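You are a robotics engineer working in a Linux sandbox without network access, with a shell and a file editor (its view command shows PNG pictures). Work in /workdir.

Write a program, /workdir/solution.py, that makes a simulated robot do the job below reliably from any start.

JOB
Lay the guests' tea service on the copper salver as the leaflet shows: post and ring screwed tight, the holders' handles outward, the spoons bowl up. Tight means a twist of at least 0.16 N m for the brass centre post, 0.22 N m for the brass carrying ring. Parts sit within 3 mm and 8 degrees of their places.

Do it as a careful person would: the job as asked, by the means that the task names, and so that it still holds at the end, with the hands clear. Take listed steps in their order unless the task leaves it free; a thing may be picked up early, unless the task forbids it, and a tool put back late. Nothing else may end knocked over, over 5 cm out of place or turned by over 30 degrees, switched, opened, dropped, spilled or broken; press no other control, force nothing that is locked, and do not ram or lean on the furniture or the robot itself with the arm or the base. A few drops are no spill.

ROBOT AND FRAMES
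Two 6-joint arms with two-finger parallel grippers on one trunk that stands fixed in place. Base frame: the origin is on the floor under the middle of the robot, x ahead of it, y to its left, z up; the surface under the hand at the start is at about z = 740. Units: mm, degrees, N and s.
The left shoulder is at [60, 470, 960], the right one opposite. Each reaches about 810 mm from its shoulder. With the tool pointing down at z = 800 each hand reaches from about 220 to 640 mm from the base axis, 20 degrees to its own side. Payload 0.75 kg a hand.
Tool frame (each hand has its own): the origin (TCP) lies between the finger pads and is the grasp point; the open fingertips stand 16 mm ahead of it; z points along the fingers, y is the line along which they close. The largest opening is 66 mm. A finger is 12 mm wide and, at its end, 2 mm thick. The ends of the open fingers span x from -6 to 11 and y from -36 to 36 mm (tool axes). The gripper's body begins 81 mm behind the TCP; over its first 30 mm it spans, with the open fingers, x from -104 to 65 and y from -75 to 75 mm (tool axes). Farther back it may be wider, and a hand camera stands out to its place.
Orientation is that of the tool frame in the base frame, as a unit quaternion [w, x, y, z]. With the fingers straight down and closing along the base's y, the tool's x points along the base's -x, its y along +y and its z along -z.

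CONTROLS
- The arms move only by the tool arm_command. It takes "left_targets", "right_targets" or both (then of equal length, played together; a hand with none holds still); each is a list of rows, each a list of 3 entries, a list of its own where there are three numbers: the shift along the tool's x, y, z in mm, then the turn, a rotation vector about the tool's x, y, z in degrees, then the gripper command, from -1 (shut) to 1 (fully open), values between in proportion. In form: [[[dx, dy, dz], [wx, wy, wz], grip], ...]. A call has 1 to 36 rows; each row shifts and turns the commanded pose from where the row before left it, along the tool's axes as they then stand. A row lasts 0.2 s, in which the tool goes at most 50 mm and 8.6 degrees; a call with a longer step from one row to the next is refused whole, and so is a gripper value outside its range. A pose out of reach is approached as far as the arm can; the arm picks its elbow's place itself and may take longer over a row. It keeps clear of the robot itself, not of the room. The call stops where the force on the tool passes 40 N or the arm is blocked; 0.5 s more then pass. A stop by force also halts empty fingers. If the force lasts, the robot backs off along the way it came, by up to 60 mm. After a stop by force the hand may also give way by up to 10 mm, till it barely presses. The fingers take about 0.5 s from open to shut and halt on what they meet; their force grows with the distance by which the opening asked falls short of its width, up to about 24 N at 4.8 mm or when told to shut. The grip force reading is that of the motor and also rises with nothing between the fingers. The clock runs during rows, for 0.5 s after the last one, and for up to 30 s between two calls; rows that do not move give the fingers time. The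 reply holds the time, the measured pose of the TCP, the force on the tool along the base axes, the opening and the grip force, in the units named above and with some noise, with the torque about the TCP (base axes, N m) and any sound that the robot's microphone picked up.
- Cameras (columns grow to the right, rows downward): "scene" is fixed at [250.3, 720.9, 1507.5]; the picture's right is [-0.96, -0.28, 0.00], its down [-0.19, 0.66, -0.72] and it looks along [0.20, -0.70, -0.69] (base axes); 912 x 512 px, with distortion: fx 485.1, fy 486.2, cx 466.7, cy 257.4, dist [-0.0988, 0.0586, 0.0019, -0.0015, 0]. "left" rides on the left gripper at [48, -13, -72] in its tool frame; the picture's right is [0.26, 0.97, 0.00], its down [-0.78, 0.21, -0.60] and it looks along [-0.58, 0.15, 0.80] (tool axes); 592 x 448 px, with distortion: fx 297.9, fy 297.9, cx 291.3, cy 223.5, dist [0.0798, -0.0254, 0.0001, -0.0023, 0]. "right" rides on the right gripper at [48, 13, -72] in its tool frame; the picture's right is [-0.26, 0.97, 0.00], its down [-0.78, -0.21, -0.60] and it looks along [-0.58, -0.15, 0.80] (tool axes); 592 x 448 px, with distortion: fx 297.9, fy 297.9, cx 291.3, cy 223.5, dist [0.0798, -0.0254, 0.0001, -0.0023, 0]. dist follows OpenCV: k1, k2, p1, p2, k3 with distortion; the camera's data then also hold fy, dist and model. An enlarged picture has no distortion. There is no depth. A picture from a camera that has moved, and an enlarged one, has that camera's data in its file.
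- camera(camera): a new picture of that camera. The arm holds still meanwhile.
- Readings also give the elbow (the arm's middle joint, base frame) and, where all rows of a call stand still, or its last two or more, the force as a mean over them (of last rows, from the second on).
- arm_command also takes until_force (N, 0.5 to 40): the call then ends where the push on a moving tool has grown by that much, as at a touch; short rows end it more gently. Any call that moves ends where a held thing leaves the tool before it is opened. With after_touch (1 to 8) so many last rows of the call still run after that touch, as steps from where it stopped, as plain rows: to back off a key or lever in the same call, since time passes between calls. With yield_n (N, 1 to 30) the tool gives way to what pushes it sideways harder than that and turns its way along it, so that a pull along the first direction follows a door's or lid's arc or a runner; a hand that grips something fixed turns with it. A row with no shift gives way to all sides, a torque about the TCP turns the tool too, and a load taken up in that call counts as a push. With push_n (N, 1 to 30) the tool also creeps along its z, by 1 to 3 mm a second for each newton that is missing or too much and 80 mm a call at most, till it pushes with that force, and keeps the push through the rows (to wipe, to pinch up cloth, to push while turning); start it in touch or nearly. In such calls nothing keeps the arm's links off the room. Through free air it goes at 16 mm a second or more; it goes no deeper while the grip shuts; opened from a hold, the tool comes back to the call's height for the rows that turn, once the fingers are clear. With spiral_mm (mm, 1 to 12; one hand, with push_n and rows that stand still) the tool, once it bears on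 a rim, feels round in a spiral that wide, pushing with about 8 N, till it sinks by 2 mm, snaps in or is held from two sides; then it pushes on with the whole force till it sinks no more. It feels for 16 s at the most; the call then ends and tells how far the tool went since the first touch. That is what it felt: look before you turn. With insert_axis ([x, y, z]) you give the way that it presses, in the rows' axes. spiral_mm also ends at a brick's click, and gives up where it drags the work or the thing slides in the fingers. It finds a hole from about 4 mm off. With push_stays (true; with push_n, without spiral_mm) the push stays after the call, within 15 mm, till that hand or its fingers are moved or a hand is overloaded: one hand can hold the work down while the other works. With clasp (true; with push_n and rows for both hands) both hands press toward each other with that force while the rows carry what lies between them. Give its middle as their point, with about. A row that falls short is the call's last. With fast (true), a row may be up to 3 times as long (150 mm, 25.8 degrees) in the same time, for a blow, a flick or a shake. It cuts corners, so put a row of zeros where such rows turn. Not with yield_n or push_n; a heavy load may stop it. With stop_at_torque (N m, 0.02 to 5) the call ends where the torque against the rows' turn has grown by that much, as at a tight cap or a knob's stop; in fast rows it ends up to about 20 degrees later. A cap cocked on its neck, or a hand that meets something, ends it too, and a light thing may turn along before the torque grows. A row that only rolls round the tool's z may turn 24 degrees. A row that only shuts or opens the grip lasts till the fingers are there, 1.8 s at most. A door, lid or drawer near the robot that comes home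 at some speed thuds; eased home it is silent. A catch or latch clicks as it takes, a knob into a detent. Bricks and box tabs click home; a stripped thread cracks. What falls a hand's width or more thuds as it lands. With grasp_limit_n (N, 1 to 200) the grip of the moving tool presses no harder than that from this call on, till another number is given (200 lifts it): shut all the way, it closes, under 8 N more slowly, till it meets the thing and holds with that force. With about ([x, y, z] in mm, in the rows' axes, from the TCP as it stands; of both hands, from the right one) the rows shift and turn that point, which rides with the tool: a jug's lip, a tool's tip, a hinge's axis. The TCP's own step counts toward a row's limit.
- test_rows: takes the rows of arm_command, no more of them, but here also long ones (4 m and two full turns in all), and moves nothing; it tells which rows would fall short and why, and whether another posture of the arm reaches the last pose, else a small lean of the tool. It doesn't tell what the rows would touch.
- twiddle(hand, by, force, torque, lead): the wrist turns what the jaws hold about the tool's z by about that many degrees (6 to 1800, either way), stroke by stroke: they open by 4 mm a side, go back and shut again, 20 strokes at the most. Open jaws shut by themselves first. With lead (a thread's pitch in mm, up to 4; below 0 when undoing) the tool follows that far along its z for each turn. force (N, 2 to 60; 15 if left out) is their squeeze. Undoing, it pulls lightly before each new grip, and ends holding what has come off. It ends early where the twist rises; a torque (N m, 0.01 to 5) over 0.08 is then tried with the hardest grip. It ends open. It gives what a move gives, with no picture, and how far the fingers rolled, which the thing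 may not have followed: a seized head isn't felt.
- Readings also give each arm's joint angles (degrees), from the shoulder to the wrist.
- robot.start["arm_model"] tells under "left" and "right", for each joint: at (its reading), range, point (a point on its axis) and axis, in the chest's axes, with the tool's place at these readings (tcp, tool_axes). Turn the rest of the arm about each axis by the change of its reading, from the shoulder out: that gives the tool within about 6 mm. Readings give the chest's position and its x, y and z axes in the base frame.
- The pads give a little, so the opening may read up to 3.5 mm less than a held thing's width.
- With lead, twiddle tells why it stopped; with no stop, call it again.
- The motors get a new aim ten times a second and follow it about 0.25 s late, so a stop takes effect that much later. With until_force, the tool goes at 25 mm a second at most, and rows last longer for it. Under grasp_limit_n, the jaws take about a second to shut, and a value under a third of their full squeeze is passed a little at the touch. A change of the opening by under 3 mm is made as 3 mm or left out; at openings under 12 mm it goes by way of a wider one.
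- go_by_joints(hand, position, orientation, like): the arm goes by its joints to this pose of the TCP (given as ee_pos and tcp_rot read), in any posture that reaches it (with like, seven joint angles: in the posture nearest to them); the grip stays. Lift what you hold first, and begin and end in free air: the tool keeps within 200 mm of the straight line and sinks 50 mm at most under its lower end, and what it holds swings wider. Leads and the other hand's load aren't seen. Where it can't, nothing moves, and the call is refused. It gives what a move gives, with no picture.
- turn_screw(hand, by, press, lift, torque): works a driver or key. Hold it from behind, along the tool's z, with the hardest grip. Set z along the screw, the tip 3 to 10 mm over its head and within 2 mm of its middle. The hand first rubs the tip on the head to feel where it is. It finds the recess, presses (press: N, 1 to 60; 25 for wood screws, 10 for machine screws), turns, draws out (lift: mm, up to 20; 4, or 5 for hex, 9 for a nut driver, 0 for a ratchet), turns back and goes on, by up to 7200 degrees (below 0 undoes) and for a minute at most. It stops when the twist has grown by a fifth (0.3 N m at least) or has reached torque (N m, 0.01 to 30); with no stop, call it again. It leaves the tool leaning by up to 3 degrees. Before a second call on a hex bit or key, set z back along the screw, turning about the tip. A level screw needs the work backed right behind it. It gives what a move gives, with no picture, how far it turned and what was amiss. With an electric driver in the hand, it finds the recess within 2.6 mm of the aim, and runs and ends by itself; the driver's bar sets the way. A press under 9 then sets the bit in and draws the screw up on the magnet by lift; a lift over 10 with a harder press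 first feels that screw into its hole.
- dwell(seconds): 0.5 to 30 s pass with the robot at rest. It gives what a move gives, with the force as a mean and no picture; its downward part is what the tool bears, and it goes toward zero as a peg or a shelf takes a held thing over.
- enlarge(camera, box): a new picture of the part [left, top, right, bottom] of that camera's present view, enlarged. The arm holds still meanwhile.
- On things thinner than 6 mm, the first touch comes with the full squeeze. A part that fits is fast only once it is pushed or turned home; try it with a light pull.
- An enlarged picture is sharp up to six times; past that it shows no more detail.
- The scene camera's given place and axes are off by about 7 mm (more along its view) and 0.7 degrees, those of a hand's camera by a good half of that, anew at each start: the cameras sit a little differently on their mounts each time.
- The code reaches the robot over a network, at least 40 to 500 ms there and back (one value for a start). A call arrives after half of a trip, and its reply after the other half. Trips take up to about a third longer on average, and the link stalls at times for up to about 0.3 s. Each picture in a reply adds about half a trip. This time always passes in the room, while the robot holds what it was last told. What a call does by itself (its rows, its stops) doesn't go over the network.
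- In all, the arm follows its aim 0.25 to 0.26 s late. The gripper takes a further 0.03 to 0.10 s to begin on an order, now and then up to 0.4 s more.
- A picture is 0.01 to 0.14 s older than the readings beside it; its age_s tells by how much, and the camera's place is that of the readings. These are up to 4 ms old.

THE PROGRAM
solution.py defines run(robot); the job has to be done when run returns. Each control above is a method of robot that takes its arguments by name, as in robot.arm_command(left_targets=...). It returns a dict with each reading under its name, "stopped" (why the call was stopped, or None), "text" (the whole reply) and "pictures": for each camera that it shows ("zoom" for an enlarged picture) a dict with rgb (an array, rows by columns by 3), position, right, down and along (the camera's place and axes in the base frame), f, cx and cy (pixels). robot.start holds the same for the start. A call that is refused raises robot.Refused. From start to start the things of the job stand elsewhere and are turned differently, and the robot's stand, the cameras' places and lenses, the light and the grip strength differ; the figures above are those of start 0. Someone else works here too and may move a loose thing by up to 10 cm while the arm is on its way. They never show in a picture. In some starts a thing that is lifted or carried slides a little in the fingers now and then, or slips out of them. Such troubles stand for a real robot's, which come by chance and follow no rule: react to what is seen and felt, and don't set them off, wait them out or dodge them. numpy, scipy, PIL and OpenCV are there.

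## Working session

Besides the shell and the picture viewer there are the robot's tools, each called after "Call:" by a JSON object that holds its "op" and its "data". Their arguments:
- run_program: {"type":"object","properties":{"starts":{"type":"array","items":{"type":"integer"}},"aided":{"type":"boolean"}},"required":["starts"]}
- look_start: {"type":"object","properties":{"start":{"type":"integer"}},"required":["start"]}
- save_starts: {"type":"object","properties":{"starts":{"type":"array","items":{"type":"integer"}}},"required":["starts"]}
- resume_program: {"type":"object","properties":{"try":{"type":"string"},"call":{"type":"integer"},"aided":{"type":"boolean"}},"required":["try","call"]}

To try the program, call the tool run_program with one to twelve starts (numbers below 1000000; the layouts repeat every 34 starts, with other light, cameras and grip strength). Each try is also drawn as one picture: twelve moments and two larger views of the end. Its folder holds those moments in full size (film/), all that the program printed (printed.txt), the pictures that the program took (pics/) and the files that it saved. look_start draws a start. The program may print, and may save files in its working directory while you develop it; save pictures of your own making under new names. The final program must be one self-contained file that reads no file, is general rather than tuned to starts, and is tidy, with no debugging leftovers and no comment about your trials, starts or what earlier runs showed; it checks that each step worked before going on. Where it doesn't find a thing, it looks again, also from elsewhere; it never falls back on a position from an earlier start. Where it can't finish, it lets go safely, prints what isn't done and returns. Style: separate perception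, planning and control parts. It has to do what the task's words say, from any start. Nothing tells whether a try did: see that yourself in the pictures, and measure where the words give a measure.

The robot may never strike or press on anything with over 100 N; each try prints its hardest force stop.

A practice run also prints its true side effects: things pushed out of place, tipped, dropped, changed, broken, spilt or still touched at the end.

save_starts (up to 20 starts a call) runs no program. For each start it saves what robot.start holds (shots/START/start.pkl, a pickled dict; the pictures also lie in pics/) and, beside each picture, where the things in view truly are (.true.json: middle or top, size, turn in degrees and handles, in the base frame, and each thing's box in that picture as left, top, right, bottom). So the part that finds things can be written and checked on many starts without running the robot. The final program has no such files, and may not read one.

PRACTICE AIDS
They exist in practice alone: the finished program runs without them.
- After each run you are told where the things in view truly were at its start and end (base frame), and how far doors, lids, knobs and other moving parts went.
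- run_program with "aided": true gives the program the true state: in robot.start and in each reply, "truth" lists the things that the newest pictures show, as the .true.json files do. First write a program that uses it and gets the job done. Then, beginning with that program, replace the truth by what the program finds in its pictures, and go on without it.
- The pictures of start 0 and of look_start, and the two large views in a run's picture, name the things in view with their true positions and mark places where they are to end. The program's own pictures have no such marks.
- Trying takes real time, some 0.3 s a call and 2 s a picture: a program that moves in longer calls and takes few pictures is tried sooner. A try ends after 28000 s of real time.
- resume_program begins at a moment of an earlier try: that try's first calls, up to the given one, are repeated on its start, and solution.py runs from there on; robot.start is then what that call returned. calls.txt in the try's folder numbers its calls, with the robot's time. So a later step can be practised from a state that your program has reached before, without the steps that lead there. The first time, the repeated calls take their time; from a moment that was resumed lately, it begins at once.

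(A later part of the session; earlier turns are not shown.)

View /workdir/runs/043_start89/film.png

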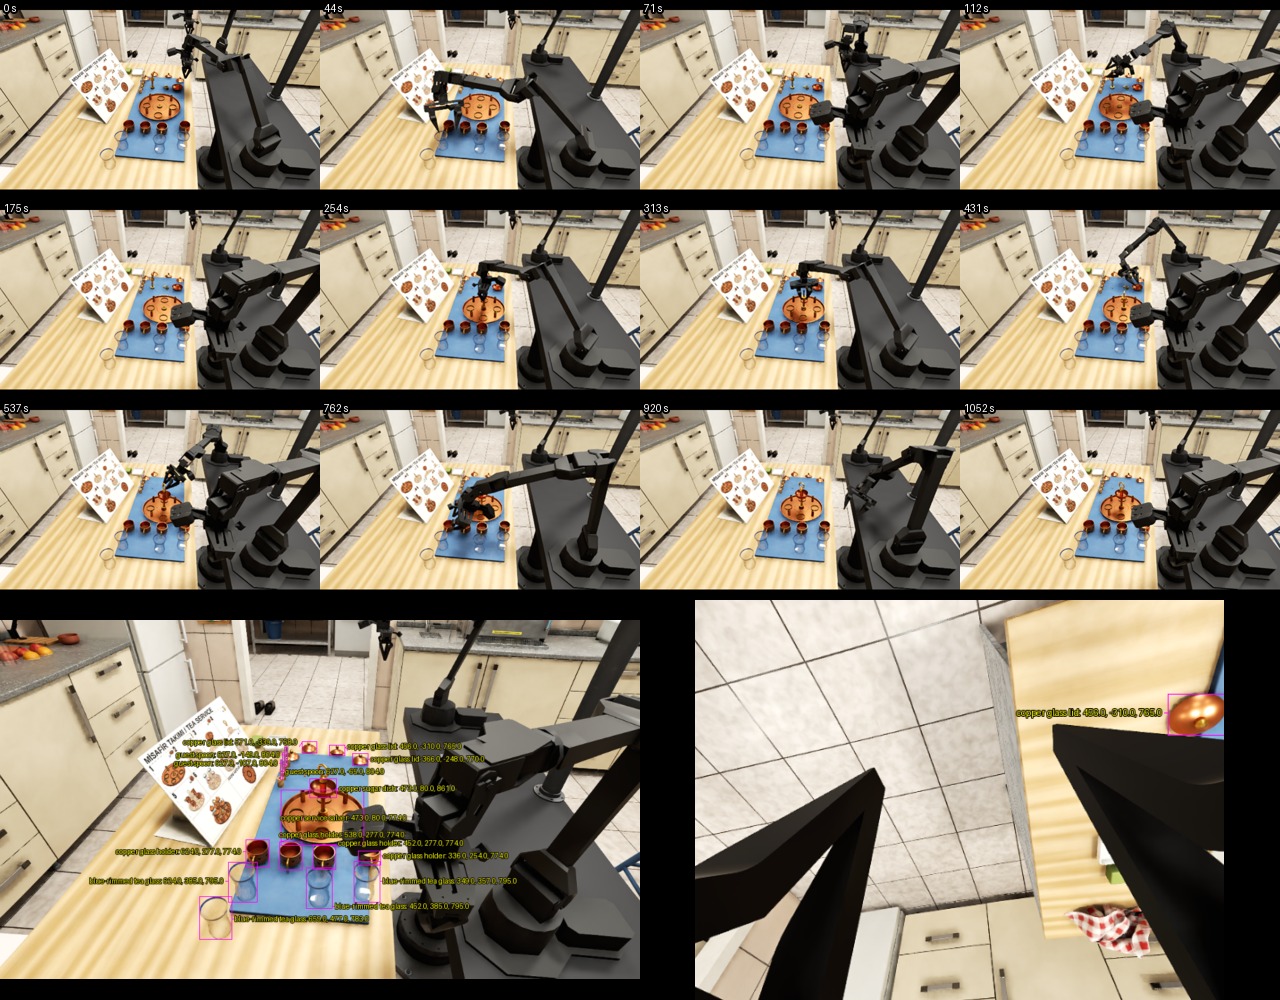

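```bash
cd /workdir; awk '$2>=425 && $2<=700' runs/043_start89/calls.txt | awk '{printf "%s:%s:%s ", $1,$2,substr($4,1,4)}'; echo; ls runs/043_start89/pics | grep png | tr '\n' ' '; cat src/f_job.py
```

```text
225:426.2:arm_ 226:426.5:enla 227:429.1:arm_ 228:430.8:arm_ 229:431.1:enla 230:434.4:arm_ 231:435.8:arm_ 232:437.2:arm_ 233:438.9:arm_ 234:440.4:arm_ 235:441.9:arm_ 236:443.1:arm_ 237:444.6:arm_ 238:444.9:enla 239:448.2:arm_ 240:456.2:arm_ 241:458.3:arm_ 242:459.9:arm_ 243:460.2:enla 244:462.4:arm_ 245:463.8:arm_ 246:466.0:arm_ 247:467.0:arm_ 248:468.5:arm_ 249:470.1:arm_ 250:471.8:arm_ 251:473.2:arm_ 252:474.3:arm_ 253:475.7:arm_ 254:478.4:arm_ 255:479.6:arm_ 256:479.9:enla 257:483.6:arm_ 258:489.0:arm_ 259:492.6:arm_ 260:493.0:enla 261:495.4:arm_ 262:497.0:arm_ 263:497.3:enla 264:499.2:arm_ 265:500.6:arm_ 266:502.7:arm_ 267:504.1:arm_ 268:505.6:arm_ 269:507.0:arm_ 270:508.4:arm_ 271:509.9:arm_ 272:511.3:arm_ 273:512.6:arm_ 274:514.0:arm_ 275:514.3:enla 276:517.6:arm_ 277:523.0:arm_ 278:524.7:arm_ 279:525.0:enla 280:528.6:arm_ 281:528.9:enla 282:532.1:arm_ 283:533.5:arm_ 284:534.9:arm_ 285:536.2:arm_ 286:537.4:arm_ 287:538.6:arm_ 288:539.9:arm_ 289:540.9:arm_ 290:542.1:arm_ 291:544.2:arm_ 292:545.2:arm_ 293:545.6:enla 294:549.5:arm_ 295:557.0:arm_ 296:562.2:arm_ 297:563.9:arm_ 298:564.2:enla 299:566.4:arm_ 300:568.1:arm_ 301:568.4:enla 302:571.7:arm_ 303:573.2:arm_ 304:574.7:arm_ 305:576.1:arm_ 306:577.5:arm_ 307:579.0:arm_ 308:580.4:arm_ 309:581.9:arm_ 310:583.3:arm_ 311:584.5:arm_ 312:585.3:arm_ 313:586.3:go_b 314:589.1:arm_ 315:590.3:arm_ 316:592.0:arm_ 317:595.4:arm_ 318:595.7:enla 319:600.7:arm_ 320:601.0:enla 321:603.1:arm_ 322:608.7:arm_ 323:611.4:arm_ 324:611.7:enla 325:615.3:arm_ 326:618.4:arm_ 327:620.2:arm_ 328:620.5:enla 329:622.6:arm_ 330:625.9:arm_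 331:626.2:enla 332:631.9:arm_ 333:632.2:enla 334:635.3:arm_ 335:635.6:enla 336:642.0:arm_ 337:642.4:enla 338:649.4:arm_ 339:649.7:enla 340:657.1:arm_ 341:657.4:enla 342:665.7:arm_ 343:666.2:enla 344:674.7:arm_ 345:680.8:arm_ 346:681.1:enla 347:685.4:arm_ 348:685.8:enla 349:692.1:arm_ 350:692.4:enla 351:695.8:arm_ 352:696.1:enla 
000_left.png 000_right.png 000_scene.png 006_zoom.png 009_zoom.png 012_zoom.png 014_zoom.png 017_zoom.png 020_zoom.png 022_zoom.png 025_zoom.png 028_zoom.png 030_zoom.png 035_zoom.png 039_zoom.png 043_zoom.png 045_zoom.png 048_zoom.png 051_zoom.png 055_zoom.png 059_zoom.png 062_zoom.png 066_zoom.png 070_zoom.png 078_zoom.png 084_zoom.png 088_zoom.png 095_zoom.png 099_zoom.png 117_zoom.png 121_zoom.png 124_zoom.png 132_zoom.png 160_zoom.png 185_zoom.png 216_zoom.png 239_zoom.png 257_zoom.png 261_zoom.png 265_zoom.png 274_zoom.png 280_zoom.png 293_zoom.png 298_zoom.png 301_zoom.png 314_zoom.png 318_zoom.png 320_zoom.png 333_zoom.png 338_zoom.png 342_zoom.png 359_zoom.png 362_zoom.png 366_zoom.png 370_zoom.png 373_zoom.png 375_zoom.png 378_zoom.png 380_zoom.png 382_zoom.png 384_zoom.png 386_zoom.png 390_zoom.png 392_zoom.png 394_zoom.png 396_zoom.png 398_zoom.png 400_zoom.png 403_zoom.png 406_zoom.png 408_zoom.png 411_zoom.png 413_zoom.png 416_zoom.png 418_zoom.png 420_zoom.png 424_zoom.png 426_zoom.png 428_zoom.png 430_zoom.png 433_zoom.png 436_zoom.png 438_zoom.png 440_zoom.png 442_zoom.png 444_zoom.png 446_zoom.png 450_zoom.png 452_zoom.png 454_zoom.png 457_zoom.png 461_zoom.png 463_zoom.png 467_zoom.png 469_zoom.png 471_zoom.png 475_zoom.png 478_zoom.png 481_zoom.png 

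# ======================================================================================================================
# The job
# ======================================================================================================================

SEARCH_AREA = np.array([[-200.0, -445.0], [262.0, 485.0]])      # in the mat's frame
LANES = {"left": (170, 280, 60, 220), "right": (-60, 30, -150, -10)}    # the y from which each hand may see the salver
SNUG = 0.13                 # N m; a thing that turns freely reads less than this, with the wrist's friction
MOST_STROKES = 24           # twice what a thread takes
PRESS = 2.5                 # how far the aim passes a thing's seat as it is set down
STILL_SOCKETED = 18.0       # a spoon that is less far from the bottom of its tube or stand is safely in it
SPOON_SLIP = 10.0           # how far a spoon may slide out of the fingers unseen
BERTHS = (110, 85, 60)      # that the idle arm gives the working one: the widest that leaves it a way
COLUMN_TOP = 935.0          # of the post with the ring on it
MOST_TRIES = 12             # for each place
MOST_PULLS = 5              # at the salver
MISHAPS = (Setback, ValueError, IndexError)     # the latter two where a fit or a plan has no solution


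def alike(one, other, distance, angle):
    step = to_step(inverse(one) @ other)
    return norm(step[:3]) < distance and norm(step[3:]) < angle


def tight_enough(torques, wanted):
    """Whether the torques read so far make sure of the wanted one: the last three by far, or several as the fingers slip."""
    last = np.sort(torques[-7:])
    return np.mean(torques[-3:]) > wanted + 0.11 or last[0] > SNUG and last[-3:].mean() > wanted + 0.07


def pointing_down(hand, x, y, z):
    return joints_for(hand, shift(x, y, z) @ turn(Y, np.pi))


def parking(hand):
    return pointing_down(hand, 300, 600 * SIDE[hand], 1060)


class Job:
    """One arm works at a time, while the idle one waits aside or is out `watching`.

    `held` is the thing in the working hand and `grasp` the way it is held, or is about to be. `traces` are the spots
    where things were lost that haven't been looked for yet, and `astray` tells that the salver has been lost.
    """

    def __init__(self, robot):
        self.world = World()
        self.arms = {hand: Arm(robot, hand, self.world.calibration) for hand in SIDE}
        self.arm, self.held, self.grasp = self.arms["right"], None, None
        self.traces, self.penalties, self.astray, self.watching = [], {}, False, False
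        self.uncalibrated = list(SIDE)

    @property
    def in_hand(self):
        return inverse(self.grasp.pose)

    @property
    def idle(self):
        return next(arm for arm in self.arms.values() if arm is not self.arm)

    # Moving

    def unseen(self):
        """The height up to which there may be things that haven't been found."""
        held = self.held and self.held.kind
        missing = [kind for kind in KINDS if len(self.world.of_kind(kind)) + (kind is held) < kind.count]
        return max([MAT_Z + kind.height for kind in missing] + [COLUMN_TOP * self.astray])

    def reach(self, tool):
        return joints_for(self.arm.hand, within_reach(self.arm.hand, tool)[0])

    def route(self, arm, start, goal, berth=BERTHS[0]):
        """The legs of a free way for an arm and its load from one posture to another, or None."""
        clutter, load = Clutter(self.world), np.zeros((0, 3))
        if arm is self.idle:
            clutter.keep_off(self.arm.hand, self.arm.joints, berth)
        elif self.held:
            load = carry(self.in_hand, self.held.kind.skin)
        return plan_route(clutter, arm.hand, start, goal, max(arm.gap, arm.opening), load, max(CARRY_HEIGHT, self.unseen() + 15))

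    def go(self, joints, arm=None):
        """Takes an arm over everything to the joint angles; unless another is given, the working one."""
        arm = arm or self.arm
        if arm is self.arm and self.watching:
            self.park(self.idle)
        legs = next(filter(None, (self.route(arm, arm.joints, joints, berth) for berth in BERTHS)), None)
        if legs is None:
            raise Setback(f"the {arm.hand} arm finds no free way")
        arm.trim, self.watching = np.eye(4), arm is self.idle
        for leg, speed in zip(legs, (BRISK, BRISK, STEADY)):
            if np.ptp(leg, axis=0).max() > 0.3 * DEG:
                arm.follow(leg, speed)

    def park(self, arm):
        self.go(parking(arm.hand), arm)
        self.watching = False

    def use(self, hand):
        if self.arm is not self.arms[hand]:
            self.park(self.arm)
            self.arm = self.arms[hand]

    # Looking

    def look(self):
        """A view from where the hand stands, which also tells where the hand and the salver truly are."""
        view = self.arm.picture()
        if not self.world.locate(view, self.held and (self.held.kind, self.in_hand)) and view.salver_due > 100:
            self.astray = True
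            raise Setback("the salver isn't where it was")
        self.arm.agree_with(view)
        return view

    def overview(self):
        """Looks for the salver from high up."""
        hand = self.arm.hand
        x, y = self.world.calibration.salver()[:2, 3] + RANDOM.normal(size=2) * 25
        self.go(pointing_down(hand, np.clip(x - 220, 230, 290), np.clip(y, min(LANES[hand]), max(LANES[hand]) - 20), 1020))
        self.world.calibration.loosen_mat(15)
        self.astray = False
        self.look()

    def find_salver(self, hand):
        """Calibrates a hand's camera on its fingers, and its arm on the salver."""
        self.use(hand)
        mounted, views = False, 0
        for i, lane in enumerate(2 * LANES[hand]):
            self.go(pointing_down(hand, 260 + 50 * (i // 4), lane, 1010))
            view = self.arm.picture()
            mounted = mounted or self.world.calibration.fit_mount(view)
            if mounted and self.world.locate(view):
                self.world.views.append(view)
                views += 1
            if views == 2:
                self.uncalibrated.remove(hand)
                return self.scan(*SEARCH_AREA, 1.4, [hand])
        raise Setback("the salver isn't to be seen")

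    def scan(self, low, high, looks, hands=None):
        """Takes views of a region of the mat's frame, till they show each spot about so many times."""
        x, y = grid(*np.linspace(low, high, 32).T)
        for hand in hands or sorted(SIDE, key=lambda hand: hand != self.arm.hand):
            for _ in range(8):
                spots = carry(self.world.calibration.mat(), np.column_stack([x, y, 0 * x]))
                needs = np.clip(looks + 0 * x - sum(coverage(view.hand, view.camera, spots) for view in self.world.views), 0, 1)
                needs *= (spots[:, 1] * SIDE[hand] > 30 * SIDE[hand] - 20) * (spots[:, 0] > 180)
                needs *= np.where(self.world.beyond_mat(spots).max(1) < 30, 1, 0.5)
                if needs.sum() < 0.03 * len(spots):
                    break
                joints, gain = plan_look(Clutter(self.world, unseen=self.unseen()), hand, self.arms[hand].joints, spots, needs,
                                         self.world.views)
                if gain < 0.015 * len(spots):
                    break
                self.use(hand)
                self.arm.opening = FULL_OPENING
                self.go(joints)
                self.world.views.append(self.look())

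    def search(self):
        """Looks for what is missing: about the spots where it was lost, then everywhere, more and more closely."""
        spots = [carry(inverse(self.world.calibration.mat()), trace)[:2] for trace in self.traces]
        stages = [(spot - reach, spot + reach, looks, least, True)
                  for reach, looks, least in ((80, 1.4, 0.88), (150, 2.2, 0.8)) for spot in spots]
        stages += [(*SEARCH_AREA, looks, least, bool(spots) or looks > 3)
                   for looks, least in ((1.4, 0.85), (2.6, 0.78), (3.8, 0.7))]
        for low, high, looks, least, anyhow in stages:
            if self.world.missing():
                self.scan(low, high, looks)
                recognise(self.world, low, high, least, anyhow)
        self.traces = []

    def lose(self, things):
        """Strikes off things that aren't where they were thought to be."""
        for thing in things:
            self.world.things.remove(thing)
            self.traces.append(thing.middle)
        if things:
            self.world.views.clear()
            raise Setback(f"the {things[0].kind.name} isn't where it was")

    def sight(self, thing):
        """Looks at a thing from where the hand stands, corrects its pose, and checks its neighbours."""
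        view = self.look()
        views = [view] + (self.watch() if self.watching else [])
        self.lose(vanished(self.world, view) if presence(measure(self.world, views, thing)) > SEEN else [thing])

    def watch(self):
        """The idle hand's view from where it stands: one if it shows the salver or the mat, else none."""
        view = self.idle.picture()
        view.beside = self.arm.hand, self.arm.tool, self.arm.gap
        return [view] if self.world.locate(view) else []

    def watch_spoon(self):
        """The idle hand's views of the held spoon: about along the line on which the fingers close, then across that."""
        arm, idle, views = self.arm, self.idle, []
        pose, direction = arm.tool @ self.in_hand, arm.tool[:3, 1]
        clutter = Clutter(self.world, unseen=self.unseen()).keep_off(arm.hand, arm.joints, 160)
        for _ in range(2):
            postures = plan_watch(self.world, clutter, idle.hand, idle.joints, pose, direction)
            joints = next((joints for joints in postures
                           if self.route(idle, idle.joints, joints) and self.route(idle, joints, parking(idle.hand))), None)
            if joints is not None:
                self.go(joints, idle)
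                views += self.watch()
                direction = unit(np.cross(UP, (idle.tool @ CAMERA_MOUNT[idle.hand] - pose)[:3, 3]))
        return views

    def measure_held(self, closely):
        """Looks how the thing sits in the hand. A close look at a spoon, which its own camera sees edge on, takes both."""
        kind = self.held.kind
        views = self.watch_spoon() if closely and kind is SPOON and not self.arm.empty else []
        in_hand = None if self.arm.empty else fit_held(self.world, [self.look()] + views, kind, self.in_hand)
        if in_hand is not None:
            self.grasp = self.grasp.shifted_to(inverse(in_hand))
        elif self.arm.empty or not self.grasp.suits(self.arm.gap):
            raise Setback(f"the {kind.name} isn't between the fingers")

    # Handling

    def grip_for(self, plan, near=None):
        """Chooses the grasp for a plan, and returns the tool's pose for it."""
        penalty = self.penalties.get((plan.thing, plan.hand), 0)
        grip = plan_grip(self.world, plan, penalty, near)
        if grip is None:
            raise Setback(f"there is no grip on the {plan.thing.kind.name}")
        plan.grasp = grasps_of(plan.thing.kind)[grip[0]]
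        return grip[1]

    def approach(self, plan):
        """Brings the open fingers to just before the plan's thing, looking at it on the way; returns the tool's goal."""
        self.use(plan.hand)
        arm, thing = self.arm, plan.thing
        tool = self.grip_for(plan)
        for _ in range(3):
            arm.opening = max(plan.grasp.opening, 40)
            self.go(self.reach(tool @ shift(z=-plan.grasp.back)))
            self.sight(thing)
            tool = self.grip_for(plan, tool)
            if alike(arm.tool, tool @ shift(z=-plan.grasp.back), 14, 14 * DEG):
                break
        else:
            raise Setback(f"the hand doesn't come to rest before the {thing.kind.name}")
< truncated lines 245-267 >
...arm.relax()
            arm.set_opening(self.grasp.opening)
            raise Setback(f"the fingers didn't close on the {thing.kind.name}")
        miss = inverse(tool) @ arm.tool
        miss[1, 3] = 0
        self.held, self.grasp = thing, self.grasp.shifted_to(self.grasp.pose @ miss)
        self.world.things.remove(thing)

    def draw_out(self, depth):
        """Lifts the held spoon out of its socket, where it would jam unless it is upright and only lightly held."""
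        arm, pose = self.arm, self.arm.tool @ self.in_hand
        waist = carry(pose, 18 * UP)
        upright = turned_about(waist, np.cross(pose[:3, 2], UP)) @ arm.tool
        arm.slide(upright, SLOW, carry(self.in_hand, 18 * UP))
        self.world.calibration.loosen_mat(1.0)
        self.lift(depth)
        arm.set_opening(0, self.held.kind.mass)

    def lift(self, depth):
        """Lifts the held thing out of a place of that depth; in steps, as a lagging shoulder would drag it sideways."""
        arm, start, foot = self.arm, self.arm.tool, self.in_hand[:3, 3]
        for rise in np.linspace(0, depth + HOVER, max(int(depth / 13), 0) + 2)[1:]:
            goal = shift(z=rise) @ start
            arm.slide(goal, point=foot)
            if arm.tool[2, 3] < goal[2, 3] - 6:
                arm.settle(goal, foot, (3, 5, 3))
            if arm.tool[2, 3] < goal[2, 3] - 9:
                raise Setback(f"the {self.held.kind.name} doesn't come up")

    def bring(self, places):
        """Carries the held thing to hover over the first of the places that it can go in; returns that and the pose."""
        arm, tool = self.arm, None
        for _ in range(6):
            arrived = tool is not None
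            self.measure_held(arrived)
            release = plan_release(Clutter(self.world), arm.hand, self.grasp, places(), tool)
            if release is None:
                raise Setback(f"there is no way to put the {self.held.kind.name} down")
            place, pose = release
            tool, foot = pose @ self.grasp.pose, self.in_hand[:3, 3]
            height = place.depth + HOVER + SPOON_SLIP * (self.held.kind is SPOON)
            hover = within_reach(arm.hand, shift(z=height) @ tool, foot)[0]
            if arrived and alike(arm.tool, hover, 7, 4 * DEG):
                return place, pose
            if alike(arm.tool, hover, 18, 15 * DEG):
                arm.slide(hover, point=foot)
            else:
                self.go(self.reach(hover))
        raise Setback(f"the {self.held.kind.name} doesn't come to rest over its place")

    def lower(self, place, pose):
        """Lowers the held thing into its place, step by step. Returns by how much it stays too high."""
        arm, foot, tool = self.arm, self.in_hand[:3, 3], pose @ self.grasp.pose

        def height():
            return carry(arm.tool, foot)[2] - pose[2, 3]

        entry = shift(z=max(place.depth - 1, 0)) @ tool
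        poised = arm.way_along(entry[None], foot)[0]
        poised[1] -= 8 / lever_of(arm.hand, poised)
        arm.follow(poised, SLOW)
        goal = max(place.depth - 6, -PRESS)
        arm.dip(entry, foot, max(place.depth - 1, 0) - goal)
        stalls = 0
        while stalls < 2 and (goal > -PRESS or height() > 1.5):
            stalls = stalls + 1 if height() > goal + 3.5 else 0
            goal = max(goal if stalls else height() - 10, -PRESS)
            arm.slide(shift(z=goal) @ tool, SLOW, foot, 2 * DEG, pressing=True)
        return height()

    def has_gone_in(self, place, height):
        """Whether the held thing may be let go at that height over its seat. A spoon mustn't be beside its socket."""
        if self.held.kind is not SPOON or not place.depth:
            return height < 3 + THREAD_DEPTH * (place.skew_cost > 0)
        if height > STILL_SOCKETED:
            return False
        self.measure_held(True)
        return norm((carry(self.arm.tool @ self.in_hand, place.depth * UP) - place.pose[:3, 3])[:2]) < 6.5

    def put(self, places):
        """Sets the held thing into the first of the places that it can go in, feeling about if it catches on the rim."""
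        for nudge in ((0, 0), (0, 0), (1.3, 0), (0, 1.3), (-1.3, 0), (0, -1.3)):
            place, pose = self.bring(places)
            height = self.lower(place, shift(*nudge) @ pose)
            self.world.calibration.loosen_salver(1.5 * (place.name is not None))
            if self.has_gone_in(place, height):
                self.held.place = place.name
                return
            self.lift(place.depth - height + SPOON_SLIP * (self.held.kind is SPOON))
        raise Setback(f"the {self.held.kind.name} doesn't go in")

    def screw(self):
        """Screws the held thing home stroke by stroke, pressing down so that the salver doesn't turn along."""
        arm, thing, torques = self.arm, self.held, [0.0] * 7
        for _ in range(MOST_STROKES):
            posture, runout = arm.reading, self.grasp.runout
            end = min(posture[5] + (2 * np.arcsin(3.5 / runout) if runout > 3.5 else np.inf), JOINT_HIGH[5])
            while arm.reading[5] < end - 6 * DEG and arm.gap > self.grasp.width - 4:
                snug = max(torques[-4:]) > SNUG
                torques.append(arm.twist(posture, min(end - arm.reading[5], (5 if snug else 22) * DEG), 9 if snug else 4))
                thing.tight = tight_enough(torques, TIGHT[thing.kind])
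                if thing.tight:
                    return
            self.regrip()
        raise Setback(f"the {thing.kind.name} doesn't get tight")

    def regrip(self):
        """Lets go of a thing on its thread, winds the wrist back and takes hold again."""
        arm, thing = self.arm, self.held
        self.let_go(FULL_OPENING - 10)
        room = arm.reading[5] - JOINT_LOW[5]
        arm.roll(-(room - room % thing.kind.period if thing.kind.period else room))
        self.world.calibration.loosen_salver(1.5)
        self.sight(thing)
        seat = self.world.calibration.salver() @ LAYOUT[thing.kind][0]
        seat = shift(*seat[:3, 3] + UP * np.clip(thing.pose[2, 3] - seat[2, 3], 0, THREAD_DEPTH))
        spins = yaw_of(thing.pose) + (np.array([0, np.pi]) if thing.kind.period else circle(360))
        self.grasp = grasps_of(thing.kind)[grasps_of(thing.kind).runout.argmin()]
        tools = seat @ turn(Z, spins) @ self.grasp.pose
        self.close_on(thing, tools[norm(to_step(inverse(arm.tool) @ tools)[:, 3:]).argmin()])

    def let_go(self, opening=None):
        """Opens the fingers on the held thing, which is then thought to be where it was."""
        arm, thing = self.arm, self.held
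        arm.relax()
        thing.pose, self.held = arm.tool @ self.in_hand, None
        self.world.things.append(thing)
        arm.set_opening(opening or self.grasp.opening)

    def withdraw(self):
        """Draws the open fingers back from a thing."""
        grasp, self.grasp = self.grasp, None
        self.arm.slide(self.arm.tool @ shift(z=-grasp.back))
        self.arm.set_opening(max(grasp.opening, 40))

    def leave(self):
        """Lets go of the held thing, draws back, and looks where it has come to sit."""
        thing = self.held
        self.let_go()
        self.withdraw()
        self.sight(thing)
        thing.place = self.world.place_of(thing)

    def draw_salver(self, hand, tool, pull):
        """Slides the salver by the `pull`, with the tool at a pose on one of its tubes."""
        self.use(hand)
        arm, salver = self.arm, self.world.calibration.salver()
        arm.opening = PULL_OPENING
        self.go(self.reach(tool @ shift(z=-PULL_BACK)))
        self.look()
        if not alike(salver, self.world.calibration.salver(), 5, 3 * DEG):
            raise Setback("the salver isn't where it was")
        arm.slide(tool, SLOW)
        arm.settle(tool, tolerances=(1.5, 1.5, 1.5))
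        start = arm.tool
        try:
            arm.set_opening(0)
            if arm.empty:
                raise Setback("the fingers didn't close on the salver's tube")
            arm.slide(shift(*pull) @ start, SLOW)
        finally:
            self.world.push_salver((arm.tool - start)[:3, 3] * [1, 1, 0])
            arm.relax()
            arm.set_opening(PULL_OPENING)
            arm.slide(arm.tool @ shift(z=-PULL_BACK))
        self.look()

    def candidates(self, kind, name):
        """The thing that sits in a place, if one does, or else those that may be put there: first what is in the way."""
        seated, loose = self.world.at_place(kind, name), [thing for thing in self.world.of_kind(kind) if thing.place is None]
        return [seated] if seated else [thing for thing in loose if self.world.on_salver(thing)] or loose

    def fill(self, kind, name):
        """One move towards having a thing of the kind sit in the place of that name, and tight if it has a thread.

        What is stacked on the thing is first set aside.
        """
        things = self.candidates(kind, name)
        cover = next(filter(None, map(self.world.cover_of, things)), None)
        if cover:
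            cover.place = None
            self.transfer([cover], lambda: stopovers(self.world, cover)[0])
        elif things:
            self.transfer(things, lambda: next(place for place in places_for(self.world, kind) if place.name == name))
        else:
            raise Setback(f"no {kind.name} is to be seen")

    def transfer(self, things, goal):
        """Takes one of the things to the place that `goal` gives, or else to a stopover on the way there."""
        def places():
            first = plan.via or goal()
            if plan.tipping:
                first.allow_tipping()
            return [first] + stopovers(self.world, thing)

        kind, plan = things[0].kind, None
        for close in (np.inf, CLOSE_COST):
            plan = plan or plan_transfer(self.world, things, goal(), self.penalties, close)
        if plan is None:
            self.penalties.clear()
            raise Setback(f"there is no way to move the {kind.name}")
        thing, depth = plan.thing, origin_of(self.world, plan.thing).depth
        try:
            self.close_on(thing, self.approach(plan))
            if thing.place is None:
                (self.draw_out if thing.socketed else self.lift)(depth)
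                self.put(places)
            if kind in TIGHT and thing.place is not None and plan.grasp.coaxial:
                self.screw()
            self.leave()
            if plan.via and thing.place != goal().name:
                thing.place = None
            elif thing.place is None and goal().name is not None:
                raise Setback(f"the {kind.name} doesn't sit in its place")
        except Setback:
            self.penalties[thing, plan.hand] = self.penalties.get((thing, plan.hand), 0) + plan.misgivings()
            raise

    def recover(self):
        """Frees the working hand after a setback: what it still holds is set down, and it draws back."""
        arm, thing = self.arm, self.held
        if thing and arm.empty:
            self.traces.append(carry(arm.tool @ self.in_hand, thing.kind.shape.centre))
            self.held = None
        elif thing:
            moved = (arm.tool @ self.in_hand - thing.pose)[:3, 3]
            guided = STILL_SOCKETED if thing.socketed else origin_of(self.world, thing).depth + 3
            if thing.place is None and norm(moved[:2]) < 8 and moved[2] < guided:
                arm.slide(shift(z=-moved[2]) @ arm.tool, SLOW)
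            elif thing.place is None:
                if self.astray:
                    self.overview()
                self.put(lambda: stopovers(self.world, thing) + last_resorts(self.world, thing, arm.tool @ self.in_hand))
            self.leave()
        if self.grasp:
            self.withdraw()
        if self.astray:
            self.overview()

    def inspect(self, slack):
        """Looks the salver over from several sides; what is out of place, with that slack, is then due again.

        A glass hardly shows under its lid, which tells where it is.
        """
        self.world.views.clear()
        centre = carry(inverse(self.world.calibration.mat()), self.world.calibration.salver()[:3, 3])[:2]
        self.scan(centre - 100, centre + 100, 2.2)
        gone = []
        for thing in self.world.movable():
            if not self.world.on_salver(thing) or thing.kind is GLASS and self.world.cover_of(thing):
                continue
            matches = measure(self.world, self.world.views, thing)
            if presence(matches) > SEEN:
                thing.place = self.world.place_of(thing, slack)
            elif presence(matches) < ABSENT and matches[:, 1].sum() > 80:
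                gone.append(thing)
        self.lose(gone)

    def due(self):
        """The kinds and the names of the places that are still to be done, in the leaflet's order."""
        sitting = {(thing.kind, thing.place) for thing in self.world.things if thing.tight or thing.kind not in TIGHT}
        steps = [(kind, place.name) for kind in KINDS for place in places_for(self.world, kind)]
        return [step for step in steps if step not in sitting]

    def lay(self):
        """Works through the leaflet, and starts a step anew where it goes wrong.

        The salver is inspected at the end, and more strictly before the holders are filled.
        """
        tries, unchecked = collections.Counter(), None
        while self.due() or unchecked:
            kind, name = (self.due() or [(None, None)])[0]
            tries[kind, name] += 1
            if tries[kind, name] > MOST_TRIES:
                return
            try:
                self.recover()
                while self.uncalibrated:
                    self.find_salver(self.uncalibrated[0])
                if self.traces or kind and not self.candidates(kind, name):
                    self.search()
                if kind is None or kind is GLASS and unchecked is HOLDER:
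                    self.inspect(0.9 if kind else 1.25)
                    unchecked = None
                elif tries[SALVER] < MOST_PULLS and (pull := plan_pull(self.world)):
                    tries[SALVER] += 1
                    self.draw_salver(*pull)
                elif (kind, name) in self.due():
                    unchecked = kind
                    self.fill(kind, name)
            except MISHAPS as mishap:
                print(f"Setback: {mishap}.")

    def finish(self):
        """Leaves the hands empty and clear."""
        for _ in range(3):
            try:
                self.recover()
                self.park(self.arm)
                return
            except MISHAPS as mishap:
                print(f"Setback: {mishap}.")


def run(robot):
    job = Job(robot)
    job.lay()
    job.finish()
    undone = collections.Counter(kind.name for kind, _ in job.due())
    print("Not done: " + ", ".join(f"{count} x {name}" for name, count in undone.items()) if undone else "The service is laid.")
```

```bash
cd /workdir && P=runs/043_start89/pics; cat montage.py | head -30; mkdir -p v; python3 montage.py v/m.png 4 0.55 $P/{298,301,314,318,320,333,338,342,359,362,366,370,373,375,378,380}_zoom.png
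```

```text
import sys,cv2,numpy as np
def montage(files,out,cols=2,scale=1.0):
    ims=[cv2.imread(f) if isinstance(f,str) else f for f in files]
    h=max(i.shape[0] for i in ims); w=max(i.shape[1] for i in ims)
    rows=(len(ims)+cols-1)//cols
    M=np.zeros((rows*h,cols*w,3),np.uint8)
    for k,i in enumerate(ims):
        M[(k//cols)*h:(k//cols)*h+i.shape[0],(k%cols)*w:(k%cols)*w+i.shape[1]]=i
    if scale!=1: M=cv2.resize(M,None,fx=scale,fy=scale,interpolation=cv2.INTER_AREA if scale<1 else cv2.INTER_CUBIC)
    cv2.imwrite(out,M)
if __name__=='__main__':
    montage(sys.argv[4:],sys.argv[1],int(sys.argv[2]),float(sys.argv[3]))
```

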